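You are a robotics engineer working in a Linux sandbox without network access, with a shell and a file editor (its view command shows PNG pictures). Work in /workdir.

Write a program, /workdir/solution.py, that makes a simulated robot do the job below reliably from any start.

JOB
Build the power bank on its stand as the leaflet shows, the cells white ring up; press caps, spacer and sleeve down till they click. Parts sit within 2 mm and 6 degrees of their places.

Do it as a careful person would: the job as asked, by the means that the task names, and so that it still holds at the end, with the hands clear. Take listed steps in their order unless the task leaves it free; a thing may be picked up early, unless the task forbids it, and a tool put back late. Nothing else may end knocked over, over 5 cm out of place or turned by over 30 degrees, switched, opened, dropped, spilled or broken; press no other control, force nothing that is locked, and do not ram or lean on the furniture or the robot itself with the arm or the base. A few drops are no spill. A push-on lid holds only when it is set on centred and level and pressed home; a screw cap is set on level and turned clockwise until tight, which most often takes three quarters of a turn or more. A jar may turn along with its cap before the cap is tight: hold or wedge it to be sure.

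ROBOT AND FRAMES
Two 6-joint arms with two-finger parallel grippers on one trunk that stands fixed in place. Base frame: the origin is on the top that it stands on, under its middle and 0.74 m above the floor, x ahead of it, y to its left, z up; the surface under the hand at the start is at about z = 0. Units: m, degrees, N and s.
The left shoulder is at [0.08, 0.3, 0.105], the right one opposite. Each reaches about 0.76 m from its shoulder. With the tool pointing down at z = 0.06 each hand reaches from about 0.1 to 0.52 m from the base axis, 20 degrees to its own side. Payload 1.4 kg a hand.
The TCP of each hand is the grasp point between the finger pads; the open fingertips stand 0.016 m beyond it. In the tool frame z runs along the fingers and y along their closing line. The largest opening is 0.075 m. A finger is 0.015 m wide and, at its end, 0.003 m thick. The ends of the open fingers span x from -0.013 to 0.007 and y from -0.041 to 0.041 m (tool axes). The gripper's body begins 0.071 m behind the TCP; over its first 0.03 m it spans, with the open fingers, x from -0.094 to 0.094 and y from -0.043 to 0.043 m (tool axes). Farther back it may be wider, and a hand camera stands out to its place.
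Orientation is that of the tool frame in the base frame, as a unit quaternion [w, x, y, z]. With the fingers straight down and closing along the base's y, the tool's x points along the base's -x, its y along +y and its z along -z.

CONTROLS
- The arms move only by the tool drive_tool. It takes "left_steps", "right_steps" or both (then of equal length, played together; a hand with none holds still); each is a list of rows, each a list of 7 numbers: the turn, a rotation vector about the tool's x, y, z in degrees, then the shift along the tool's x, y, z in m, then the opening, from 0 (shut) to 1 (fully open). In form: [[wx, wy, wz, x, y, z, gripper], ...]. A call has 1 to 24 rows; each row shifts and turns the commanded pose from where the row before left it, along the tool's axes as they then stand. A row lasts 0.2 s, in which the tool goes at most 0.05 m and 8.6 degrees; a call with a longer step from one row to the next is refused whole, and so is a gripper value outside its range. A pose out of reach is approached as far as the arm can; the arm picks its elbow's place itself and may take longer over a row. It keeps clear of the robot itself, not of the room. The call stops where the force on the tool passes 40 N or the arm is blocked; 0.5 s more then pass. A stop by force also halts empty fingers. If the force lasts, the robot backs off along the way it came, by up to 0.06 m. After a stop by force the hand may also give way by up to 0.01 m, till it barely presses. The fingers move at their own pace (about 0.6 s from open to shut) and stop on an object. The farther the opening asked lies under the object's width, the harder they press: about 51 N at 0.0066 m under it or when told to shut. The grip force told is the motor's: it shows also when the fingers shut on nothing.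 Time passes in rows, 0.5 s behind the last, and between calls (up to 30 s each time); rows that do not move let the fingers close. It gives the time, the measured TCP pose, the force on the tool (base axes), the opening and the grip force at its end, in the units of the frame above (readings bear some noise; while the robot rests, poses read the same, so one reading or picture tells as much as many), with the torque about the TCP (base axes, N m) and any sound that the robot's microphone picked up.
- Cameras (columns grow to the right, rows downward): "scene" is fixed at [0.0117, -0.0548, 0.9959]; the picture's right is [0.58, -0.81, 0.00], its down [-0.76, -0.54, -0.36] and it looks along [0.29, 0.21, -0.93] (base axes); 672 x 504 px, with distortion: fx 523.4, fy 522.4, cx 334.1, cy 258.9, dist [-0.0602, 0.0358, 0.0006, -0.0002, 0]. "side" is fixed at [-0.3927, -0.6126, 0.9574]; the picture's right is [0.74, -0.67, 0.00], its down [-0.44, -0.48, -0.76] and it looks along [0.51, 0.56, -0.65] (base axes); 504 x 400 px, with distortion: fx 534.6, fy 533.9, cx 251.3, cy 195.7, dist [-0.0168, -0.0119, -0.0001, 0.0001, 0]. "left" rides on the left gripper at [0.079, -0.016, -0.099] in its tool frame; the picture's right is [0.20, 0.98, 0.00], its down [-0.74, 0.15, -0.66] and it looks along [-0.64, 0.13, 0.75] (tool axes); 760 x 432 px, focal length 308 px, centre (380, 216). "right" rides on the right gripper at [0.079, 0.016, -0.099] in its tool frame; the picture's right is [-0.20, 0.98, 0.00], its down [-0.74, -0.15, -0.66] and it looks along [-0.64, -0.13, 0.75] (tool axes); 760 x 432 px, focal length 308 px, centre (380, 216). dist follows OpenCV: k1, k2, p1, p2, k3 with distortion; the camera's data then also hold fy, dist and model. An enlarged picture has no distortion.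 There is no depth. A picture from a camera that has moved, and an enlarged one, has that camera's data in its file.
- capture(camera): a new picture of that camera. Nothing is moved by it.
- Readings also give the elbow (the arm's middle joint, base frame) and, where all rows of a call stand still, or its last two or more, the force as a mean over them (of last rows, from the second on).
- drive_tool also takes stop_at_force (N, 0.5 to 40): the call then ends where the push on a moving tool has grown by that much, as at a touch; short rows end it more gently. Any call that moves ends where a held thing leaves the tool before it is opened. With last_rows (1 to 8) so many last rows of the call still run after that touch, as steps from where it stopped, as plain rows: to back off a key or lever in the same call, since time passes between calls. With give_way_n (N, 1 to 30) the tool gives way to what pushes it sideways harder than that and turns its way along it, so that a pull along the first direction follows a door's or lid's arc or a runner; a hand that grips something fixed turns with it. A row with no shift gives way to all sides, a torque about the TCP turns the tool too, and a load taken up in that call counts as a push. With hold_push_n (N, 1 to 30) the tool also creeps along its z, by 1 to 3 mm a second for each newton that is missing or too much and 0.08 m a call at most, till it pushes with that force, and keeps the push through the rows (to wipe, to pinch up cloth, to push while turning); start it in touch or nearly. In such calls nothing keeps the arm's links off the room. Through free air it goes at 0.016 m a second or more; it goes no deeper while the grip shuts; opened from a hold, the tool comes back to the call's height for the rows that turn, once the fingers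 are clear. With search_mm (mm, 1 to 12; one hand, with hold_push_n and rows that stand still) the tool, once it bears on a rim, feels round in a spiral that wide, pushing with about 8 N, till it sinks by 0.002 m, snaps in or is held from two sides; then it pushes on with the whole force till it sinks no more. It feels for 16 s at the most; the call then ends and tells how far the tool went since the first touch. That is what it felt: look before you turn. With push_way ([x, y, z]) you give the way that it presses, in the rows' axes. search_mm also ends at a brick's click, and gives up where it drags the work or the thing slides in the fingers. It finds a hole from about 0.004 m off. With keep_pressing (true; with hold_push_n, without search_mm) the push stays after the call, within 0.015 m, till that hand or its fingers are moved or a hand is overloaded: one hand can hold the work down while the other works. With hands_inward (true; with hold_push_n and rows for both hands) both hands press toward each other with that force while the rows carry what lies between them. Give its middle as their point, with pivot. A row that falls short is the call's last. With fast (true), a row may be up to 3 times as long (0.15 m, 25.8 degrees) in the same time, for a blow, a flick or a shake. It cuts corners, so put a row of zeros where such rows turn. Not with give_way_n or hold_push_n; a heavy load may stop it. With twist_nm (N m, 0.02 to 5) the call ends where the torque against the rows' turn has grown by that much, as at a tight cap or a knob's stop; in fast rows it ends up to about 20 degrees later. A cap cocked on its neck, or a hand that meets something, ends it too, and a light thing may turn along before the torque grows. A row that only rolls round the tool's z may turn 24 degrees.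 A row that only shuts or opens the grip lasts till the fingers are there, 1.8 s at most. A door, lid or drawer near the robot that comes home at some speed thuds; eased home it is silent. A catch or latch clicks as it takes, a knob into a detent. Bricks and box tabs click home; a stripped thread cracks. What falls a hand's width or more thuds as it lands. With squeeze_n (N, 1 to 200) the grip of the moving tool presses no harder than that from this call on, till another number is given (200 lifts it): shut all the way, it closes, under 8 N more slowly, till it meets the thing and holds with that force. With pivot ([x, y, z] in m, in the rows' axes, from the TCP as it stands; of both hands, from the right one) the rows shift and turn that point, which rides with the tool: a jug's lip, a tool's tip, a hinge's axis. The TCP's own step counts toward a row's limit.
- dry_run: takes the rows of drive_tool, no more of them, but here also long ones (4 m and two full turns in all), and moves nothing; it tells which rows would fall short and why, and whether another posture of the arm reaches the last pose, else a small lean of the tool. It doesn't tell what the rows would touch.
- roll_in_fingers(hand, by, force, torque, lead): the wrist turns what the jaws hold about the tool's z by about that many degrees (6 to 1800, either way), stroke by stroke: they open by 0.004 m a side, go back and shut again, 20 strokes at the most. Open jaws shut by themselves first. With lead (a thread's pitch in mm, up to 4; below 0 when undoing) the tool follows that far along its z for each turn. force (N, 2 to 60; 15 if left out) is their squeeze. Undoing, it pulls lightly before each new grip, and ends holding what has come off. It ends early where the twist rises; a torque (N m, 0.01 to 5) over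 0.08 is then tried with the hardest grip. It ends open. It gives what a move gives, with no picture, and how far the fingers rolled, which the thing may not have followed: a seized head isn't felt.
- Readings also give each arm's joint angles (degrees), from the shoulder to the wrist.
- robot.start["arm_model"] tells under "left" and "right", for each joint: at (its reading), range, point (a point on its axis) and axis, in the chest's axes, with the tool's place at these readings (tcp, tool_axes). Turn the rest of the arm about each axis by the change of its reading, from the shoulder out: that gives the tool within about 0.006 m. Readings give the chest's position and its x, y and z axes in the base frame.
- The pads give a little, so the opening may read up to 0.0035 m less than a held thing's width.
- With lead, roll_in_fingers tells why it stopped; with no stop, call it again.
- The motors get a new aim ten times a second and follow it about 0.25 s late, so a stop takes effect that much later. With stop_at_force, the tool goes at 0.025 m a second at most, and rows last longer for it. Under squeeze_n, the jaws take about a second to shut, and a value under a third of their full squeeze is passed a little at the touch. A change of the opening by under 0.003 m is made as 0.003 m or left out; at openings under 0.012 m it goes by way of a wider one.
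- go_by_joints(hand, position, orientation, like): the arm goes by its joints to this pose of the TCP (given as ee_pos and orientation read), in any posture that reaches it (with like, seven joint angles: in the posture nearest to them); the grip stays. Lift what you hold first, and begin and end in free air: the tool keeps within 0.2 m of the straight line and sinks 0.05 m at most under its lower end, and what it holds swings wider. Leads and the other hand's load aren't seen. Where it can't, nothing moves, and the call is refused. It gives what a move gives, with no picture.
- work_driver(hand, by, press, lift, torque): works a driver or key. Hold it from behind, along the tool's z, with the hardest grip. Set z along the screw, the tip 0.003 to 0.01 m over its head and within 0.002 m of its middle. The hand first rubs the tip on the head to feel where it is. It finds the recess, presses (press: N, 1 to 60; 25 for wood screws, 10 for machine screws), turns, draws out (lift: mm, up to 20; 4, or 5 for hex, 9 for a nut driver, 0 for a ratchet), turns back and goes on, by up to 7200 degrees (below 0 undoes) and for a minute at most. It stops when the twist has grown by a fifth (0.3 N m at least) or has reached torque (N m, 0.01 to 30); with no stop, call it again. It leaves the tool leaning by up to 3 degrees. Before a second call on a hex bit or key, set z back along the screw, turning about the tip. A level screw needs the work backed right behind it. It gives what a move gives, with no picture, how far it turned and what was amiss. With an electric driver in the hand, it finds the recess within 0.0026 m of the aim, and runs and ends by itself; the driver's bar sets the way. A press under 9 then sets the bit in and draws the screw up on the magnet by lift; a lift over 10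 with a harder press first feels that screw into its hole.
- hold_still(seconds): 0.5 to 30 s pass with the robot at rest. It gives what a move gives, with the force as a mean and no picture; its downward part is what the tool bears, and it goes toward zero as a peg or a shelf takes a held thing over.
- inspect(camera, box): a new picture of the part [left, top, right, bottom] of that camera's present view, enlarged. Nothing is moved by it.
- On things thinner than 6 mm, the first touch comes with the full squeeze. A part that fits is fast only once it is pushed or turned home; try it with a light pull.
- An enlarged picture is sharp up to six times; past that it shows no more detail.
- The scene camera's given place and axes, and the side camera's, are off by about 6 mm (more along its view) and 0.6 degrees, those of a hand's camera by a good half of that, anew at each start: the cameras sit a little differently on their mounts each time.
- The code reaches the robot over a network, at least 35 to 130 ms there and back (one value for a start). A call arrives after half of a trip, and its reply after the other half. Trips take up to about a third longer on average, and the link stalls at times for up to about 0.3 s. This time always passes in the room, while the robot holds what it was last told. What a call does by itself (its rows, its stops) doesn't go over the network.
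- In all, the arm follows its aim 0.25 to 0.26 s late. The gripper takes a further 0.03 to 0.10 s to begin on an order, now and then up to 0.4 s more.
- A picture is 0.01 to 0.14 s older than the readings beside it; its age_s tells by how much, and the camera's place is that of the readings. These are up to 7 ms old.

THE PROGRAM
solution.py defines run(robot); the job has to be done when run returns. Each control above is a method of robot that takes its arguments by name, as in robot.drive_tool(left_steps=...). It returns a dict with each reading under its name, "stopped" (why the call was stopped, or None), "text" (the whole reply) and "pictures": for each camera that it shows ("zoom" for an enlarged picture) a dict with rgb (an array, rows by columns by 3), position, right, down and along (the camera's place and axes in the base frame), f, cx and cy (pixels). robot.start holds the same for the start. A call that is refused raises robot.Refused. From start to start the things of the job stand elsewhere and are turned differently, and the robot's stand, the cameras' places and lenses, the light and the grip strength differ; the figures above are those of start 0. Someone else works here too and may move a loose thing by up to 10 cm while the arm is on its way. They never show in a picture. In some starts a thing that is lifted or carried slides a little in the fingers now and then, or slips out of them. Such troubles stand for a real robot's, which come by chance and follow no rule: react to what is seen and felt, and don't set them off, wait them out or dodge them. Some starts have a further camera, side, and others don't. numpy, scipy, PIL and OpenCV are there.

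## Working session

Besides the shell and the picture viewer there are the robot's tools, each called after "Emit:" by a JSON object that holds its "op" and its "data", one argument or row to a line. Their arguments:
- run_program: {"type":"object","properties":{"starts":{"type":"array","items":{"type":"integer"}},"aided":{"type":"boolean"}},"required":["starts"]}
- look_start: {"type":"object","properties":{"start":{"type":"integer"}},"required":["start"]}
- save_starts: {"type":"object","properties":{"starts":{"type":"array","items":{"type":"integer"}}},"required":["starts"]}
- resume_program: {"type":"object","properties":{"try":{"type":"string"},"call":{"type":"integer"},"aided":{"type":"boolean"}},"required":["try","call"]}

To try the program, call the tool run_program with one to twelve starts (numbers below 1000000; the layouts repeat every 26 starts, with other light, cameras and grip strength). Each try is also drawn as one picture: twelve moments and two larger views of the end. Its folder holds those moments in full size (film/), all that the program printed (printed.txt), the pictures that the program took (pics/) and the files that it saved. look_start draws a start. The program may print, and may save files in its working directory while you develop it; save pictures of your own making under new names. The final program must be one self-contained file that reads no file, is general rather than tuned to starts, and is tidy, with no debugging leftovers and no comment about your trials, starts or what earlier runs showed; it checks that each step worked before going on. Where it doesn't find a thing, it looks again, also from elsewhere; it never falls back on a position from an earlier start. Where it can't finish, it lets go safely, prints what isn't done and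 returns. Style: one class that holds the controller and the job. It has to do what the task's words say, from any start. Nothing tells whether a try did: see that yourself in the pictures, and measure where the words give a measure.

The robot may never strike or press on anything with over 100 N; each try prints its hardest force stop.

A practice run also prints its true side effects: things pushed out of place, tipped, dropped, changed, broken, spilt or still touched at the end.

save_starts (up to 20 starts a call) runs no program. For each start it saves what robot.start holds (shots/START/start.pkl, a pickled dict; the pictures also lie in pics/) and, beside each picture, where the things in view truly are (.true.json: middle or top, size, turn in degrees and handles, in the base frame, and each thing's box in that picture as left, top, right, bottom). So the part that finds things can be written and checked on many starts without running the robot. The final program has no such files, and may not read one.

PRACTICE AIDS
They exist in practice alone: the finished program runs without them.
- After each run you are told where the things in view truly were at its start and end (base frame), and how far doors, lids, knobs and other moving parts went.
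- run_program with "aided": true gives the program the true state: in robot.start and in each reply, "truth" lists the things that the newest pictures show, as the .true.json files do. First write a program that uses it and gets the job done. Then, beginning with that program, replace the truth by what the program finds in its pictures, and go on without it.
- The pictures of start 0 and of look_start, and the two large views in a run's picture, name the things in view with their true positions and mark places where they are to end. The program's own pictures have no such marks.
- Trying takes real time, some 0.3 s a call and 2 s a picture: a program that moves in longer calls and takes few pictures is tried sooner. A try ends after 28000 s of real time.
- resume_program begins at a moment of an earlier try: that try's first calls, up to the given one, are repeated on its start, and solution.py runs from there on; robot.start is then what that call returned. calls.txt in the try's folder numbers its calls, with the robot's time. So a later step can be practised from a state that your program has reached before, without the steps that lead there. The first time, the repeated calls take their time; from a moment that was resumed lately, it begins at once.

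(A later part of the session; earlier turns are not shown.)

```bash
cd /workdir && sed -n 430,816p src/g_class.py
```

```text
            self.park(self.mate(hand))
            try:
                self.travel(hand, self.posture(hand, X[k]))
            except Trouble:
                costs[h] += 30 * alike[h] ** 4
                continue
            costs += 30 * alike
            costs[1 - h] += 5
            yield hand
            seen += np.linalg.norm(apply(self.pose(thing), thing.shape.middle) - middle) < 0.05
        if not seen:
            raise Trouble('a place cannot be seen from close by')

    def supported(self, thing, X):
        """Whether there is room for the thing at the pose X, and anything for it to rest on."""
        if room_distance(self.room(), apply(X, thing.shape.middle)[None] + 0.02 * EZ) < -0.005:
            return False
        points = placed(X, load_balls(np.eye(4), thing.shape))
        gaps = [self.distance(other, points).min() for other in self.others(thing)]
        return points[:, 2].min() < 0.022 or min(gaps) < 0.012

    def identify(self, thing, poses, views):
        """Gives the thing the pose that explains the most edges in the views: one of the given ones, either way
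        up, or a rest on a level surface or on a seat at their place. In doubt it rests, and upright."""
        def suppose(X, tilt):
            A = adjoint(shift(*thing.shape.middle) @ frame(X[:3, :3].T))
            self.restart(thing, None, X, A @ spread(4, 4, 4, tilt, tilt, 5) @ A.T)

        def rated(X, tilt):
            suppose(X, tilt)
            option = Record(pose=X, tilt=tilt, fitted=X, match=0, least=1, score=0)
            favour = (1.2 if X[2, 2] > 0.7 else 1) * (1.1 if tilt == 1 else 1)
            for view in views:
                if fit := self.measure(view, thing, STILL):
                    option.score += fit.count * max(2 * fit.match - 1, 0) * favour
                    option.least = min(option.least, fit.match)
                    if (match := fit.match * min(fit.share / 0.6, 1)) > option.match:
                        option.match, option.fitted = match, self.pose(view.camera) @ fit.pose
            return option

        twins, seats = thing.part.twins, [self.pose(self.stand) @ seat for seat in self.free_seats(thing.part)[::2]]
        rests, lowest = laid(thing.part, poses[0]), apply(poses[0], thing.shape.corners)[:, 2].min()
        rests += [shift(z=lowest) @ X for X in rests if lowest > 8 * MM]
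        rests += [X for X in seats if np.linalg.norm(apply(X - poses[0], thing.shape.middle)) < 0.015]
        options = [rated(X @ twin, 6) for X in poses for twin in twins] + [rated(X, 1) for X in rests]
        for option in sorted(options, key=lambda option: option.score)[-2:]:
            options += [rated(option.fitted @ twin, 3) for twin in twins]
        self.note('identify', thing, ' '.join('%d%s:%d/%d' % (tilt_of(o.pose) / DEG, 'r' * (o.tilt == 1), o.score, o.match * 100) for o in options))
        best = max(options, key=lambda option: option.score)
        suppose(best.pose, best.tilt)
        tinted = any(np.sum(votes[silhouette(view, inv(eye) @ best.fitted, thing.shape, 0)] - 0.4) > 0
                     for view, eye, votes in self.sights(views, thing))
        if best.match < 0.7 or best.least < 0.55 or not tinted or not self.supported(thing, best.fitted):
            return False
        if not any([self.observe(view, thing) for view in views]):
            return False
        if thing.kind == 'cell':
            self.read_ends(views, thing)
        X = self.pose(thing)
        gap = apply(X, thing.shape.corners)[:, 2].min() - self.floor(thing)
        if gap < 3 * MM:
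            self.update(X[2:3, :3] @ self.rates(thing)[:3], np.eye(1) / (0.5 * MM) ** 2, [-gap / (0.5 * MM) ** 2])
        return True

    def leads(self, thing, views):
        """Rough poses of the missing thing: first the least tried, and of those the ones near its last place."""
        def best(region):
            likely = likely_poses(sights, thing.shape, thing.part.rests, region, 0.05)
            return [X for X, merit in likely[:3] if merit > 0.06]

        def tries(X, places):
            return sum(np.linalg.norm((apply(X, thing.shape.middle) - place)[:2]) < 0.03 for place in places)

        sights, everywhere = self.sights(views, thing), np.c_[BENCH, [0, 0.03 + self.stack_height()]]
        poses, before = best(everywhere), len(thing.tried)
        if thing.last is not None:
            near = np.clip(thing.last + [[-0.13, -0.13, -1], [0.13, 0.13, 0.02]], *everywhere)
            poses = (best(near) or [shift(*thing.last[:2])]) + poses
        for X in sorted(poses, key=lambda X: tries(X, thing.tried)):
            middle = apply(X, thing.shape.middle)
            fresh = tries(X, thing.tried) < 3 and not tries(X, thing.tried[before:])
            if fresh and room_distance(self.room(), middle[None] + 0.04 * EZ) > 0:
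                self.note('rough', thing, middle)
                yield X
                thing.tried.append(middle)

    def examine(self, thing, X, views):
        """Looks from close by whether the thing lies near the pose X."""
        shape, wide, close = thing.shape, [], []
        self.restart(thing, None, X, STILL)
        region = np.c_[apply(X, shape.middle)[:2] + [[-0.08], [0.08]], [0, 0.03 + self.stack_height()]]
        for hand in self.close_views(thing):
            wide.append(self.kept(self.photograph(hand.camera)))
            for other in self.found():
                nearby = other.kind in ('stand', 'holder') or self.distance(other, apply(X, shape.middle)) < 0.08
                if nearby and other is not thing and (other.parent is None or other.part.snaps):
                    self.observe(wide[-1], other, 0.8)
            poses = likely_poses(self.sights(wide + views, thing), shape, thing.part.rests, region, 0.004)[:3]
            if poses[0][1] > 0.03:
                self.restart(thing, None, poses[0][0], STILL)
            close.append(self.kept(self.photograph(hand.camera, [thing])))
        self.note('closeup', thing, wide, close, views, [X for X, _ in poses])
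        return self.identify(thing, [X for X, _ in poses], close[-2:])

    def track_down(self, thing, views):
        """Finds a thing that may lie anyhow: roughly by its colour, then by its edges."""
        for X in self.leads(thing, views):
            try:
                if self.examine(thing, X, views):
                    thing.last = None
                    return
            except Trouble as trouble:
                print(f'{thing.kind}: {trouble}')
                self.let_go()
            thing.pose = None

    def in_place(self, thing, overview):
        """Whether a fitted part still sits in its seat, as far as the overview or else a look from close by shows."""
        if self.observe(overview, thing, 0.8):
            return True
        absent = False
        for hand in self.close_views(thing):
            self.observe(self.photograph(hand.camera), self.stand, 0.7, (STILL, SHOVE))
            fit = self.measure(self.photograph(hand.camera, [thing]), thing, STILL)
            if fit and fit.share >= 0.3:
                if fit.match > 0.6:
                    return True
                absent = True
        return not absent

    def uppermost(self):
        """The fitted parts that only rest in their seats, kind by kind from the top down."""
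        layers = [self.built(kind) for kind in reversed(PARTS) if self.built(kind)]
        return list(itertools.takewhile(lambda things: things[0].part.seats and not things[0].part.snaps, layers))

    def stack_height(self):
        return max(t.seat[2, 3] + t.shape.high[2] for t in self.built())

    # ------------------------------------------------------------ moving

    def joints(self, name):
        angles = np.array(self.reading[name + '_joint angles'])[[0, 1, 3, 4, 5, 6]]
        return (angles - [0, 0, 90, 0, 90, 0]) * SIGNS[name] * DEG

    def width(self, hand):
        return self.reading[hand.name + '_width']

    def take_reading(self, reading):
        """A joint that has turned has a new play, and its offset has changed a little."""
        self.reading = reading
        self.clicked |= 'snap' in reading['text']
        for hand in self.hands:
            read = self.joints(hand.name)
            travel, hand.read = np.abs(read - hand.read), read
            stays = np.exp(-travel / (0.6 * DEG))
            keep = np.ones(len(self.cov))
            keep[hand.slot] = np.r_[np.ones(6), stays]
            self.cov *= np.outer(keep, keep)
            hand.error[1] *= stays
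            drift = DRIFT ** 2 * (travel + 0.5 * travel[1:4].sum())
            self.loosen(hand, np.diag(np.r_[drift, PLAY ** 2 * (1 - stays ** 2)]))

    def anchor(self, hand):
        """Makes the present pose the commanded one, from which all rows are counted."""
        aim = hand.read
        X = forward(hand.base, aim)
        quaternion, angles = Rotation.from_matrix(X[:3, :3]).as_quat(), self.reading[hand.name + '_joint angles']
        self.take_reading(self.robot.go_by_joints(hand=hand.name, position=X[:3, 3].tolist(),
                                                  orientation=np.roll(quaternion, 1).tolist(), like=list(angles)))
        hand.aim, hand.anchored = aim, True

    def send(self, hand, aims, **options):
        """Leads the arm's command through the given joint angles. Close to the robot's body it asks first."""
        path = [hand.aim]
        for goal in aims:
            splits = (np.linspace(path[-1], goal, count) for count in itertools.count(2))
            path += list(next(split for split in splits if np.all(strides(hand.base, split) <= 1.05))[1:])
        for first in range(0, len(path) - 1, 24):
            stretch = np.array(path[first:first + 25])
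            rows = {hand.name + '_steps': [[*(d[3:] / DEG).tolist(), *d[:3].tolist(), hand.opening / OPEN]
                                           for d in steps(hand.base, stretch)]}
            close = hand.anchored and body_room(hand, stretch).min() < 0.015
            if close and 'fall short' in self.robot.dry_run(**rows)['text']:
                self.caution = min(self.caution + CAUTION, 4 * CAUTION)
                raise Trouble(f'the {hand.name} arm would meet the robot')
            self.take_reading(self.robot.drive_tool(**rows, **options))
            if self.reading['stopped'] or 'out of reach' in self.reading['text']:
                hand.aim, hand.anchored = hand.read, False
                for holder in self.hands:
                    if holder.held and f'{holder.name} hand): the held thing left' in self.reading['text']:
                        self.lose(holder)
                raise Trouble(f'the {hand.name} arm was stopped: {self.reading["stopped"] or "out of reach"}')
            hand.aim = stretch[-1]

    def follow(self, hand, goals, scatter=2.0, **options):
        """Leads each joint through the goals, ahead of them by the angle that its friction takes. What is
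        missed at the end corrects the tracked command and the friction, unless scatter is None (in touch)."""
        goals = np.array(goals)
        still = np.abs(goals - hand.read).max(0) < 0.06 * DEG
        aims, at, side, run, total = [], hand.read, np.zeros(6), np.zeros(6), 0
        for goal in goals:
            way = np.where(still | (np.abs(goal - at) < 1e-6), side, np.sign(goal - at))
            run, total = np.abs(goal - at) + run * (way == side), total + np.abs(goal - at).max()
            at, side = goal, way
            aims.append(np.clip(goal + hand.sag + hand.friction * side, *LIMITS))
        trail = np.array([hand.aim] + aims)
        try:
            self.send(hand, aims, **options)
            if scatter and strides(hand.base, [hand.read, goals[-1]]).max() > 0.8:
                hand.anchored = False
                raise Trouble(f'the {hand.name} arm is blocked')
        except Trouble:
            if 'left the tool' not in self.reading['text']:
                self.send(hand, trail[max(np.abs(trail - hand.read).sum(1).argmin() - 1, 0)::-1])
            raise
        hand.lag_cov += np.diag([0.2 * DEG, 0.12 * DEG]) ** 2 * total
        if scatter and self.push(hand) < TOUCH:
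            rates = np.c_[np.ones(6), side] * (run > 0.8 * DEG)[:, None]
            PH = np.einsum('jab,jb->ja', hand.lag_cov, rates)
            gain = PH / (np.sum(PH * rates, 1) + (scatter * SCATTER) ** 2)[:, None]
            change = gain * np.clip(goals[-1] - hand.read, -2 * DEG, 2 * DEG)[:, None]
            hand.lag_cov -= gain[:, :, None] * PH[:, None]
            hand.sag = np.clip(hand.sag + change[:, 0], -3.5 * DEG, 3.5 * DEG)
            hand.friction = np.clip(hand.friction + change[:, 1], 0.3 * FRICTION, 2 * FRICTION)

    def move(self, hand, stops, pace=1.0, **options):
        """Turns the joints to each stop in turn, easing in and out."""
        goals = [hand.read]
        for stop in stops:
            count = int(strides(hand.base, np.linspace(goals[-1], stop, 5)).sum(0).max() * 1.6 / pace) + 2
            goals += list(goals[-1] + np.outer(eased(count), stop - goals[-1]))
        self.follow(hand, goals[1:], **options)

    def glide(self, hand, X, speed=0.03, start=None, **options):
        """Takes the tool along a straight line to the pose X, from where it is or else from the given start."""
        start = self.pose(hand) if start is None else start
        d = offset(start, X)
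        count = int(max(np.linalg.norm(d[:3]), 0.15 * np.linalg.norm(d[3:])) / speed / 0.2) + 3
        self.follow(hand, [self.posture(hand, nudge(start, t * d)) for t in eased(count)], **options)

    def approach(self, hand, goal):
        """Brings the joints that are off the goal to it, slowly and always from the same side."""
        back = BACK * (np.abs(goal - hand.read) > 1e-9)
        start = np.maximum(goal - back, LIMITS[0])
        count = 3 + int(np.abs(start - hand.read).max() / (3 * DEG))
        self.follow(hand, [*(hand.read + np.outer(eased(count), start - hand.read)),
                           *(goal + np.outer(np.linspace(1, 0, 10) ** 2, start - goal))], 1.0)

    def lower(self, hand, X, within, short=4 * MM):
        """Takes the tool straight down to the pose X, and mends its height with the shoulder. It may stop
        short by so much where it meets something."""
        self.glide(hand, X, 0.02)
        for _ in range(7):
            miss = offset(X, self.pose(hand))
            self.note('lowered', miss)
            high = self.pose(hand)[2, 3] - X[2, 3]
            if self.push(hand) > TOUCH:
                if high < short:
                    return
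                self.send(hand, [hand.read + hand.sag])
                self.rise(hand, 0.02)
                raise Trouble(f'the {hand.name} fingers have landed on something')
            if abs(miss[0]) > 3.5 * MM or abs(miss[1]) > 2.5 * MM:
                self.glide(hand, frame(p=0.008 * upward(X)) @ X)
                self.glide(hand, X, 0.01)
            elif abs(high) > within:
                self.approach(hand, hand.read + SHOULDER_ONLY * high / self.reach(hand))
            else:
                return

    def reach(self, hand):
        """The shoulder's lever."""
        return np.linalg.norm(self.pose(hand)[:2, 3] - hand.base[:2]) - SHOULDER[0]

    def give(self, hand):
        """How far the command has to lie under what the tool bears on for a push of a few newtons."""
        return np.clip(0.07 * self.reach(hand) ** 2, 0.004, 0.012)

    def grip(self, hand, opening, **options):
        hand.opening = float(np.clip(opening, 0, OPEN))
        self.send(hand, [hand.aim], **options)

    def posture(self, hand, X):
        """The joint readings that bring the tool to the pose X, or as near to it as they can. Where a joint
        is at its limit, the place of the fingertips counts for more than their direction."""
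        inward = unit((hand.base - X[:3, 3]) * [1, 1, 0] - EZ * max(X[2, 3] - 0.2, 0))
        while np.isnan(q := inverse(hand.base, X)).any():
            X = frame(p=0.01 * inward) @ X
            if not inward @ (hand.base - X[:3, 3]) > 0:
                raise Trouble('a pose is out of reach')
        error, weights = hand.error.sum(0), np.diag([1, 1, 1, 0.03, 0.03, 0.03]) @ adjoint(shift(z=-TIP))
        low, high = np.maximum(LIMITS[0] + DEG + error, np.minimum(q, STRETCHED)), LIMITS[1] - DEG + error
        for _ in range(0 if np.all(q == q.clip(low, high)) else 4):
            q = q.clip(low, high)
            A = weights @ jacobian(hand.base, q) * ((q > low) & (q < high))
            q = q + np.linalg.solve(A.T @ A + 1e-4 * np.eye(6), A.T @ weights @ offset(forward(hand.base, q), X))
        return q.clip(low, high) - error

    def stance(self, hand, outward, roll=0, radius=0.2, lean=3):
        """The folded arm, its hand over everything on the table, swung outward and with its wrist rolled."""
        side = np.sign(hand.base[1])
        X = flat(*hand.base, side * outward) @ shift(radius, 0, 0.165) @ turn(EY, -lean * DEG) @ DOWN
        return inverse(hand.base, X) - side * roll * np.eye(6)[5]

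    def room(self):
        """The distance field. On a card that holds none of the parts there may be things too small for the map."""
        if self.field is None:
            foreign = self.cards & np.all([self.distance(rib, FEET) > 0.08 for rib in self.ribs], 0)
            self.field = distance_field(np.maximum(self.heights, 0.025 * foreign), self.bins)
        return self.field

    def clearance(self, hand, q, near=(), width=None):
        """The room that the arm has to spare in each posture. The fingers may touch the near things. With
        a width, it is that of the empty hand, so wide open, when the other arm is out of the way."""
        q, carried = np.nan_to_num(q), hand_balls(hand, width or max(hand.opening, self.width(hand)))
        if hand.held and not width:
            carried = np.vstack([carried, load_balls(hand.held.pose, hand.held.shape)])
        centres, radii, spare = arm_balls(hand.base, q + hand.error.sum(0), carried)
        gaps = np.minimum(room_distance(self.room(), centres) + 0.005, centres[..., 2] + 0.01 * (radii < 0.004))
        for X, radius, height in FIXTURES:
            own = (np.arange(len(radii)) >= len(carried)) & np.allclose(X[:3, 3], hand.base)
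            apart = prism_distance(X, (radius, radius, height), radius, centres)
            gaps = np.minimum(gaps, apart - np.minimum(radii, 0.015) + own)
        for thing in self.found() + self.ribs:
            if all(thing is not h.held for h in self.hands):
                exempt = (radii < 0.015) * any(thing is t for t in near)
                topples = thing.kind == 'cell' and thing.parent is None and abs(thing.pose[2, 2]) > 0.7
                gaps = np.minimum(gaps, self.distance(thing, centres) + exempt - 3 * MM * topples)
        if not width:
            mate = self.mate(hand)
            for centre, radius, _ in zip(*arm_balls(mate.base, mate.read + mate.error.sum(0), ROUGH_HAND)):
                gaps = np.minimum(gaps, np.linalg.norm(centres - centre, axis=-1) - radius - 0.02)
        return np.minimum((gaps - radii - spare).min(-1), body_room(hand, q + hand.sag) - self.caution)

    def mate(self, hand):
        return self.hands[hand is self.hands[0]]

    def route(self, hand, goal):
        """Stops on a clear way to the goal: lifted and drawn in as far as the things on the way demand."""
        def lifted(q):
            X = forward(hand.base, q + hand.error.sum(0))
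            inward = unit((hand.base - X[:3, 3]) * [1, 1, 0])
            room = max(np.linalg.norm(X[:2, 3] - hand.base[:2]) - 0.2, -0.1)
            stops = [self.posture(hand, frame(p=EZ * up + inward * min(back, room)) @ X)
                     for up in (0.03, 0.06, 0.1, 0.15, 0.2) for back in (0, 0.06, 0.14, 0.3) if back < 2 * up]
            return [q] + [stop for stop in stops if abs(stop[0] - q[0]) < 50 * DEG]

        ends = np.array([hand.read, goal])
        poses, slim = forward(hand.base, ends), np.minimum(self.clearance(hand, ends), 0.02)

        def spare(a, b):
            q = np.linspace(a, b, int(np.abs(b - a).max() / (4 * DEG)) + 3)
            away = np.linalg.norm((forward(hand.base, q)[:, None] - poses) * [0.05, 0.05, 0.05, 1], axis=(2, 3))
            wanted = np.minimum(slim - 0.003 + 0.12 * away, 0.022).min(1)
            return min((self.clearance(hand, q) - wanted).min(), 0)

        def length(a, b):
            return np.abs((b - a) * [2, 3, 2, 1, 1, 0.7]).max() + 0.1 * (a is not b)

        starts, finishes = ([(q, spare(end, q) if k else 0) for k, q in enumerate(lifted(end))] for end in ends)
        ways = sorted(itertools.product(starts, finishes), key=lambda w: (
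            length(starts[0][0], w[0][0]) + length(w[0][0], w[1][0]) + length(w[1][0], finishes[0][0])))
        best, stops = -np.inf, None
        for (a, room_a), (b, room_b) in ways:
            if min(room_a, room_b) > best and (room := min(room_a, room_b, spare(a, b))) > best:
                best, stops = room, [a, b, goal]
            if best == 0:
                break
        self.note('route', hand, best, stops)
        return [q for q, before in zip(stops, [hand.read] + stops) if np.abs(q - before).max() > 1e-9], best

    def travel(self, hand, goal):
        if not hand.anchored and self.clearance(hand, hand.read) > 0.008:
            self.anchor(hand)
        stops, room = self.route(hand, goal)
        if room < -0.015:
            raise Trouble(f'the {hand.name} arm has no clear way')
        if stops:
            self.move(hand, stops, 0.3 if room < -0.004 else 0.8 if hand.held else 1.0)

    def park(self, hand, outward=60, roll=0):
        """Folds the arm and swings it outward by so many degrees, or as near to that as there is room."""
        stances = np.array([self.stance(hand, a * DEG, roll * DEG) for a in np.linspace(outward, 0, 5)])
        best = stances[np.minimum(self.clearance(hand, stances, width=OPEN), 0.03).argmax()]
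        if np.abs(best - hand.read).max() > 3 * DEG:
            self.travel(hand, best)
```

```bash
cd /workdir && cat src/f_job.py; cat dev/moved.py dev/sol_res.py dev/lg.sh
```

```text
# ---------------------------------------------------------------- the job

DOWN = turn(EY, np.pi)
FLIPS = np.array([np.eye(4), turn(EZ, np.pi)])
TIP = 16 * MM


def resting(kind, axis, degrees):
    """The pose of a part that lies on the table, turned over about the axis, with its middle over the origin."""
    over = turn(axis, degrees * DEG)
    corners = apply(over, MODELS[kind].corners)
    return shift(*-(corners.min(0) + corners.max(0))[:2] / 2, -corners[:, 2].min()) @ over


def grips(width, tips, along=(0,), leans=range(-30, 41, 10), bite=0.0, spin=0, roll=0, cost=0):
    """Grips on a part that rests rolled about its length: how wide it is there, the fingertips' heights and
    their places along it (mm). The fingers close across the part turned by spin, and lean about a point that
    is a bite behind their tips (degrees)."""
    return [Record(pose=flat(x * MM, 0, (z + max(bite, 4 * abs(np.sin(lean * DEG)))) * MM, spin * DEG)
                   @ turn(EY, -lean * DEG) @ DOWN @ shift(z=bite * MM - TIP),
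                   width=width * MM, roll=roll, cost=cost + abs(x) / 10)
            for z in tips for x in along for lean in leans]


def part(kind, seats=(), lead=0, sink=0, fitting=(), carrying=(), turning=(), squeeze=0, guides=(), pushed=False,
         taps=(), waits=0.0, tumbles=(), twins=(0, 180)):
    """A part's data, lengths in mm. Seats: x and z on the stand. Lead: how high over its seat it first meets
    its place. Sink: how far it then goes in by the shoulder alone. Its grips serve for fitting it, only for
    carrying it, or only for turning it over between the hands. Guides: the parts that show its place.
    Pushed: it is pressed home while held. Taps: x, z and the gap at which the fingertips press it home.
    Waits: the height at which it is laid out. Tumbles: the turns after which it also lies still."""
    shape, holds = MODELS[kind], [*fitting, *carrying, *turning]
    middle = shift(z=shape.bodies[0][0][:, 2].mean())
    return Record(kind=kind, seats=[shift(x * MM, 0, z * MM) for x, z in seats], lead=lead * MM, sink=sink * MM,
                  grips=np.array([inv(resting(kind, EX, hold.roll)) @ hold.pose for hold in holds]),
                  widths=np.array([hold.width for hold in holds]), costs=np.array([hold.cost for hold in holds]),
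                  fitting=slice(len(fitting)), upright=slice(len(fitting) + len(carrying)), squeeze=squeeze,
                  guides=guides, pushed=pushed, taps=np.multiply(taps, MM), snaps=pushed or bool(taps),
                  waits=shift(z=waits * MM), thin=shape.high[2] < 0.02,
                  rests=[np.eye(4)] + [resting(kind, *tumble) for tumble in tumbles],
                  twins=[middle @ turn(EX, a * DEG) @ inv(middle) for a in twins])


def overturned(width, tips, thickness, along=(0, -32, 32)):
    """The grips on a long part that lies upside down or on its side."""
    return grips(width, [tips], along, roll=180) + grips(thickness, [width - 12], along[:1], roll=90, cost=2)


ALONG = (0, -32, 32)
PARTS = {p.kind: p for p in (
    part('stand', twins=[0]),
    part('holder', twins=[0]),
    part('foot cap', [(0, 14)], 4.5, 1.5, grips(29.4, [2.6], ALONG), [], overturned(29.4, 3, 9.8),
         20, ('stand',), taps=[(x, 5, 0) for x in (0, 15, -15)], waits=13, tumbles=[(EX, 180)]),
    part('plate', [(0, 19)], 7.5, 1, grips(21.4, [-0.6], ALONG), [], overturned(21.4, 0, 3),
         15, ('stand',), waits=13, tumbles=[(EX, 180)]),
    part('spacer', [(0, 21)], 4, 2, grips(22.2, [10]) + grips(22.2, [17], cost=3),
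         grips(22.2, [10], ALONG[1:]) + grips(22.2, [17], ALONG[1:], cost=3),
         grips(22.2, [10], ALONG, roll=180) + grips(22, [10], (-10.5, 10.5), roll=90),
         30, ('stand',), True, [(x, 22, 8) for x in (10.5, -10.5)], tumbles=[(EX, 90)], twins=(0, 90, 180, 270)),
    part('cell', [(x, 22) for x in ROW], 21, 6, grips(18.4, [50], leans=range(-40, 41, 10), bite=6),
         grips(18.4, [50], leans=[*range(-100, -49, 10), *range(50, 101, 10)], bite=6),
         grips(18.4, [50], leans=range(-105, 106, 15), bite=6, roll=180),
         25, ('spacer', 'stand', 'cell'), tumbles=[(EY, 90)]),
    part('bridge', [(0, 79.5)], 7.5, 6, grips(25.4, [3.5], ALONG), [], overturned(25.4, 3, 10.3),
         25, ('spacer', 'stand', 'cell'), waits=2.5),
    part('board', [(0, 89.8)], 4.7, 2, grips(18.5, [-1.7], ALONG) + grips(6.6, [3.5], PORTS, cost=2), [],
         overturned(18.5, 5, 2.5), 15, ('bridge', 'stand'), waits=13, tumbles=[(EX, 125), (EX, 180)]),
    part('sleeve', [(0, 19)], 71, 6, grips(29.4, [60, 46, 33]) + grips(29.4, [25], leans=(0, 10), cost=1),
         grips(29.4, [60], ALONG[1:]), [],
         30, ('bridge', 'stand', 'board'), True, tumbles=[(EX, 90)]),
    part('top cap', [(0, 101.5)], 4, 2, grips(29.4, [3.8], ALONG), grips(29.4, [1.5], ALONG), overturned(29.4, 1, 7),
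         20, ('sleeve', 'stand'), taps=[(x, 7, 14) for x in (0, 15, -15)], tumbles=[(EX, 180)]),
    part('dust cap', [(x, 103.5) for x in PORTS], 5, 4, grips(12, [5]),
         grips(12, [3]) + grips(20, [4], leans=range(-60, 61, 10), spin=90, cost=1), grips(6, [5.6], roll=180),
         15, ('top cap', 'sleeve'), taps=[(x, 9, 0) for x in (0, 1, -1)], tumbles=[(EX, 59), (EX, 90), (EX, 180)]))}

# Where there is no room for a straight grip, the fingers come askew, and the part gives way as they close.
SKEW_ANGLES = np.array([*itertools.product((0, -15, 15), (0, -18, 18)), (-30, 0), (30, 0)])
SKEWS = np.array([shift(z=TIP) @ turn(EX, a) @ turn(EZ, b) @ shift(z=-TIP) for a, b in SKEW_ANGLES * DEG])
SKEW_COSTS = np.abs(SKEW_ANGLES).sum(1) / 3
MEETINGS = np.array([flat(x, y, 0.19, yaw * DEG) @ turn(EY, -lean * DEG) @ DOWN @ turn(EZ, roll * DEG)
                     for x in (0.23, 0.29) for y in (-0.05, 0.05) for yaw in range(-90, 91, 30)
                     for lean in (40, 65, 90) for roll in range(-90, 91, 30)])
PASSING = 30
LOOKALIKES = (('spacer', 'top cap'), ('foot cap', 'holder', 'fingers'))
PEEKS = np.array([turn(EZ, yaw * DEG) @ turn(EY, lean * DEG) @ DOWN @ shift(*back) for yaw in range(0, 360, 20)
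                  for lean in (-30, -15, 0, 15, 30) for back in ((0.015, 0, -0.09), (0.03, 0, -0.13))])
SEARCH_ORDER = ['stand', 'plate', 'sleeve', 'top cap', 'bridge', 'board', 'spacer', 'holder', 'foot cap',
                *['dust cap'] * 2, *['cell'] * 5]

# The sleeve is too wide to be gripped as it lies. One finger dips into an open end, under the upper wall,
# and tips it up about its far edge till the wall is in line with the fingers and can be pinched.
ENDS = np.array([np.eye(4), shift(z=86 * MM) @ turn(EY, np.pi)])
RIM, FAR_EDGE, BITE = shift(0, 14.1 * MM, 86 * MM), shift(y=-14.7 * MM), 20 * MM
DIPS = np.array([28, 35, 42]) * DEG
PINCHES = np.array([shift(x * MM, 0, -BITE) @ turn(EY, lean * DEG) @ DOWN @ flip @ shift(z=-TIP)
                    for x in (-22, 0, 22) for lean in range(-45, 46, 15) for flip in FLIPS])


def hooking(dip, share):
    """In the lying sleeve's axes: where a pinch is counted from, when that share of the tipping is done."""
    tipped = FAR_EDGE @ turn(EX, -share * dip) @ inv(FAR_EDGE)
    return tipped @ RIM @ turn(EX, (share - 1) * dip) @ shift(y=(1 - share) * BITE * np.tan(dip) / 2)


BEFORE, HOOKED, TIPPED = (np.array([hooking(dip, share) @ shift(z=back) @ PINCHES for dip in DIPS])
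                          for share, back in ((0, BITE + 14 * MM), (0, 0), (1, 0)))
HOOK_COSTS = np.array([[-6], [-4], [4]]) + (PINCHES[:, 0, 3] / 0.025) ** 2

SIGNS = {'left': np.array([-1, 1, 1, 1, 1, -1]), 'right': np.array([1, 1, 1, 1, -1, 1])}
STIFFNESS = np.array([80, 80, 80, 10, 10, 10])  # N m per radian
FRICTION = np.array([0.4, 1.0, 0.75, 0.55, 0.45, 0.35]) * DEG
SCATTER = np.array([0.1, 0.2, 0.27, 0.15, 0.08, 0.13]) * DEG
BACK = np.array([1.3, 1.5, 1.8, 1.5, 1.3, 1.5]) * DEG
OFFSETS = np.array([1.6, 0.8, 1.0, 3, 2, 3.5]) * DEG
WANDER = np.diag(np.r_[OFFSETS / 4, np.zeros(6)] ** 2)
DRIFT = np.array([0.15, 0.35, 0.2, 0.2, 0.15, 0.15]) * DEG
PLAY, TOUCH, CAUTION = 0.1 * DEG, 6.5, 4 * MM
SHOULDER_ONLY = np.eye(6)[1]
STILL, SLIP = np.zeros((6, 6)), spread(4, 0.1, 4, 0.5, 7, 0.3)
SHOVE = spread(6, 6, 0.1, 0.1, 0.1, 3)
SURVEYS = (((0, 0), (45, 0)), ((20, 0), (60, 90)), ((35, 90), (0, 90), (0, -90)))
# How far the left and the right arm swing outward, and how the wrists are rolled to see what is beside the bases.
LOOKOUTS = ((60, 60, 0), (50, 50, -90), (-45, 60, 0), (60, -45, 0), (0, 0, 0), (80, 80, 90), (-80, 30, 0), (30, -80, 0))


def symmetries(kind, X):
    """The turns about its own axis after which a thing at pose X looks the same and can be gripped."""
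    if kind == 'cell':
        level = np.arctan2(X[2, 1], X[2, 0])
        return np.array([turn(EZ, level + a * DEG) for a in range(0, 360, 15 if abs(X[2, 2]) > 0.7 else 180)])
    return FLIPS[:1] if kind == 'sleeve' and X[2, 2] < 0.7 else FLIPS


def laid(part, X):
    """The poses in which a part lies still on the table, at the place and in the direction that it has at pose X."""
    shape = MODELS[part.kind]
    long = np.argmax(shape.high - shape.low)
    place, heading = apply(X, shape.middle)[:2], np.arctan2(*X[1::-1, long])
    return [flat(*place, 0, heading - np.arctan2(*rest[1::-1, long])) @ flip @ rest
            for rest in part.rests for flip in FLIPS[:1 + (abs(rest[2, 2]) < 0.9)]]


def depth_of(X, shape, grip):
    """How far the fingertips reach down beside a thing at pose X."""
    tool = X @ grip
    return apply(X, shape.corners)[:, 2].max() - apply(tool, EZ * TIP)[2] + 5 * MM * np.sin(tilt_of(tool @ DOWN))


def upward(X):
    """The steepest way along which the fingers of a tool at pose X can be drawn off what lies between them."""
    return unit(EZ - X[:3, 1] * X[2, 1])


def tip_height(X, width):
    """The height of the lower fingertip (with a negative width, of the upper one), for arrays of tool poses."""
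    return X[..., 2, 3] + TIP * X[..., 2, 2] - np.abs(X[..., 2, 1]) * width / 2 - np.abs(X[..., 2, 0]) * 4 * MM


def touching(X):
    """The tool pose X, shifted till the lowest part of its closed fingertips is at the origin."""
    corners = apply(X, [(6 * MM, 0, TIP), (-5 * MM, 0, TIP)])
    return frame(p=-corners[corners[:, 2] < corners[:, 2].min() + MM].mean(0)) @ X


RAKES = np.array([shift(z=2.5 * MM) @ touching(turn(EZ, yaw * DEG) @ turn(EY, lean * DEG) @ turn(EX, roll * DEG) @ DOWN)
                  for yaw in range(0, 360, 15) for lean in range(-30, 31, 15) for roll in range(-48, 49, 12)])
CLOSED_FINGERS = np.array([(x, y * (2.5 + 0.2 * up), 16 - up)
                           for up in range(0, 33, 4) for x in (7, -5 - up) for y in (-1, 1)]) * MM


def lever(shape):
    """How far from its middle a part's fit is felt."""
    return min(1.8 * (shape.high[0] - shape.high[1]), 0.048)


def sideways(miss, shape):
    """How far a miss puts the worse end of a part aside."""
    return np.hypot(miss[0], abs(miss[1]) + lever(shape) * abs(miss[5]))


def excess(amount, scale):
    return (np.maximum(amount, 0) / scale) ** 2


def eased(count):
    return (1 - np.cos(np.arange(1, count + 1) * np.pi / count)) / 2


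def best_turns(rates, miss):
    """The joint turns, the shoulder's left out, that promise the least miss when their own scatter is counted."""
    options = []
    for chosen in itertools.product((0, 1), (0,), (0, 1), (0, 1), (0, 1), (0, 1)):
        A = rates * chosen
        turns = -np.linalg.solve(A.T @ A + 20 * np.eye(6), A.T @ miss)
        if any(chosen):
            options.append((np.sum((miss + A @ turns) ** 2) + 0.4 * np.sum((A * SCATTER) ** 2), turns * chosen))
    return min(options, key=lambda option: option[0])[1]


def level_spread(X, *sigma):
    """A spread along the base's axes, carried into those of the pose X."""
    A = adjoint(frame(X[:3, :3].T))
    return A @ spread(*sigma) @ A.T


def finger_spread(X, cov):
    """A spread about the fingertips along the tool's axes, carried into those of a thing held at pose X."""
    A = adjoint(inv(X) @ shift(z=TIP - 4 * MM))
    return A @ cov @ A.T
"""moved.py : displaces the stand's estimate in saved states and sees whether the overview finds it again"""
from dbg import *
import dbg
dbg._log[0]=open('/tmp/moved.log','w')
rng=np.random.default_rng(0)
files=sorted(glob.glob('/workdir/runs/0[67]*/state_search*.pkl'))
files=[f for f in files if int(f.split('search')[1][:-4])>100][::int(sys.argv[1])]
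res={}
for f in files:
    try: b=Dev.load(None,f)
    except Exception as e: continue
    if b.stand.pose is None: continue
    v=b.views[-1]; b.views=None
    if v.camera is not b.scene: continue
    fit=b.measure(v,b.stand,STILL); X0=b.stand.pose.copy(); cov=b.cov.copy(); poses=[(n,None if n.pose is None else n.pose.copy(),getattr(n,'error',None)) for n in b.nodes]
    out=[]
    for d in (0,.03,.06,.1):
        for n,p,e in poses:
            n.pose=None if p is None else p.copy()
            if e is not None: n.error=e.copy()
        b.cov=cov.copy(); a=rng.uniform(0,7)
        b.stand.pose=shift(d*np.cos(a),d*np.sin(a))@X0@turn(EZ,rng.normal()*d*100*DEG)
        t=time.time()
        ok=b.find_stand(v) if hasattr(b,'find_stand') else b.observe(v,b.stand,0.7,(STILL,SHOVE,50*SHOVE))
        e=offset(X0,b.stand.pose); good=np.linalg.norm(e[:2])<.005 and abs(e[5])<2*DEG
        out.append(('+' if good else 'WRONG') if ok else '-' if d else '(-)'); res.setdefault(d,[]).append(out[-1])
    print(f.split('/')[-2],f.split('search')[1][:-4],'built',len(b.built())-1,'m%.2f s%.2f'%(fit.match,fit.share) if fit else None,*out,'%.1fs'%(time.time()-t),flush=True)
for d,r in res.items(): print(d,{k:r.count(k) for k in set(r)})
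import sys; sys.path.insert(0,'/workdir/dev')
from dbg import *
class Short(Dev):
    def wanted(s): return super().wanted()[:1] if len(s.built()) < 3 else []
def run(robot):
    b=Short.load(None,'/workdir/runs/079_start255/state_survey.pkl')
    b.robot=Counter(robot); b.keep=True; b.setbacks=(Trouble,robot.Refused,ValueError)
    b.take_reading(b.robot.hold_still(seconds=0.5))
    for h in b.hands: h.aim,h.anchored=h.read,False; b.anchor(h)
    cap=b.found('foot cap')[0]; b.miss(cap); cap.last=np.array([.235,.28,.03])
    b.troubles[:]=10
    b.recover(); b.snap('recovered')
    try: b.build()
    except Trouble as e: print(e)
#!/bin/bash
# lg.sh run [from] [to] : condensed log
awk -v a=${2:-0} -v b=${3:-99999} '{if($1+0>0)n=$1} n>=a&&n<=b' runs/$1/log.txt | grep -vE " (kept|scene) f|TEXT stops so far: [0-9]*, the hardest at [0-9]* N$" | grep -vE "${X:-   mv|allow a|route|observe|lowered|adopt|fingers}" | cut -c1-${W:-130}
```

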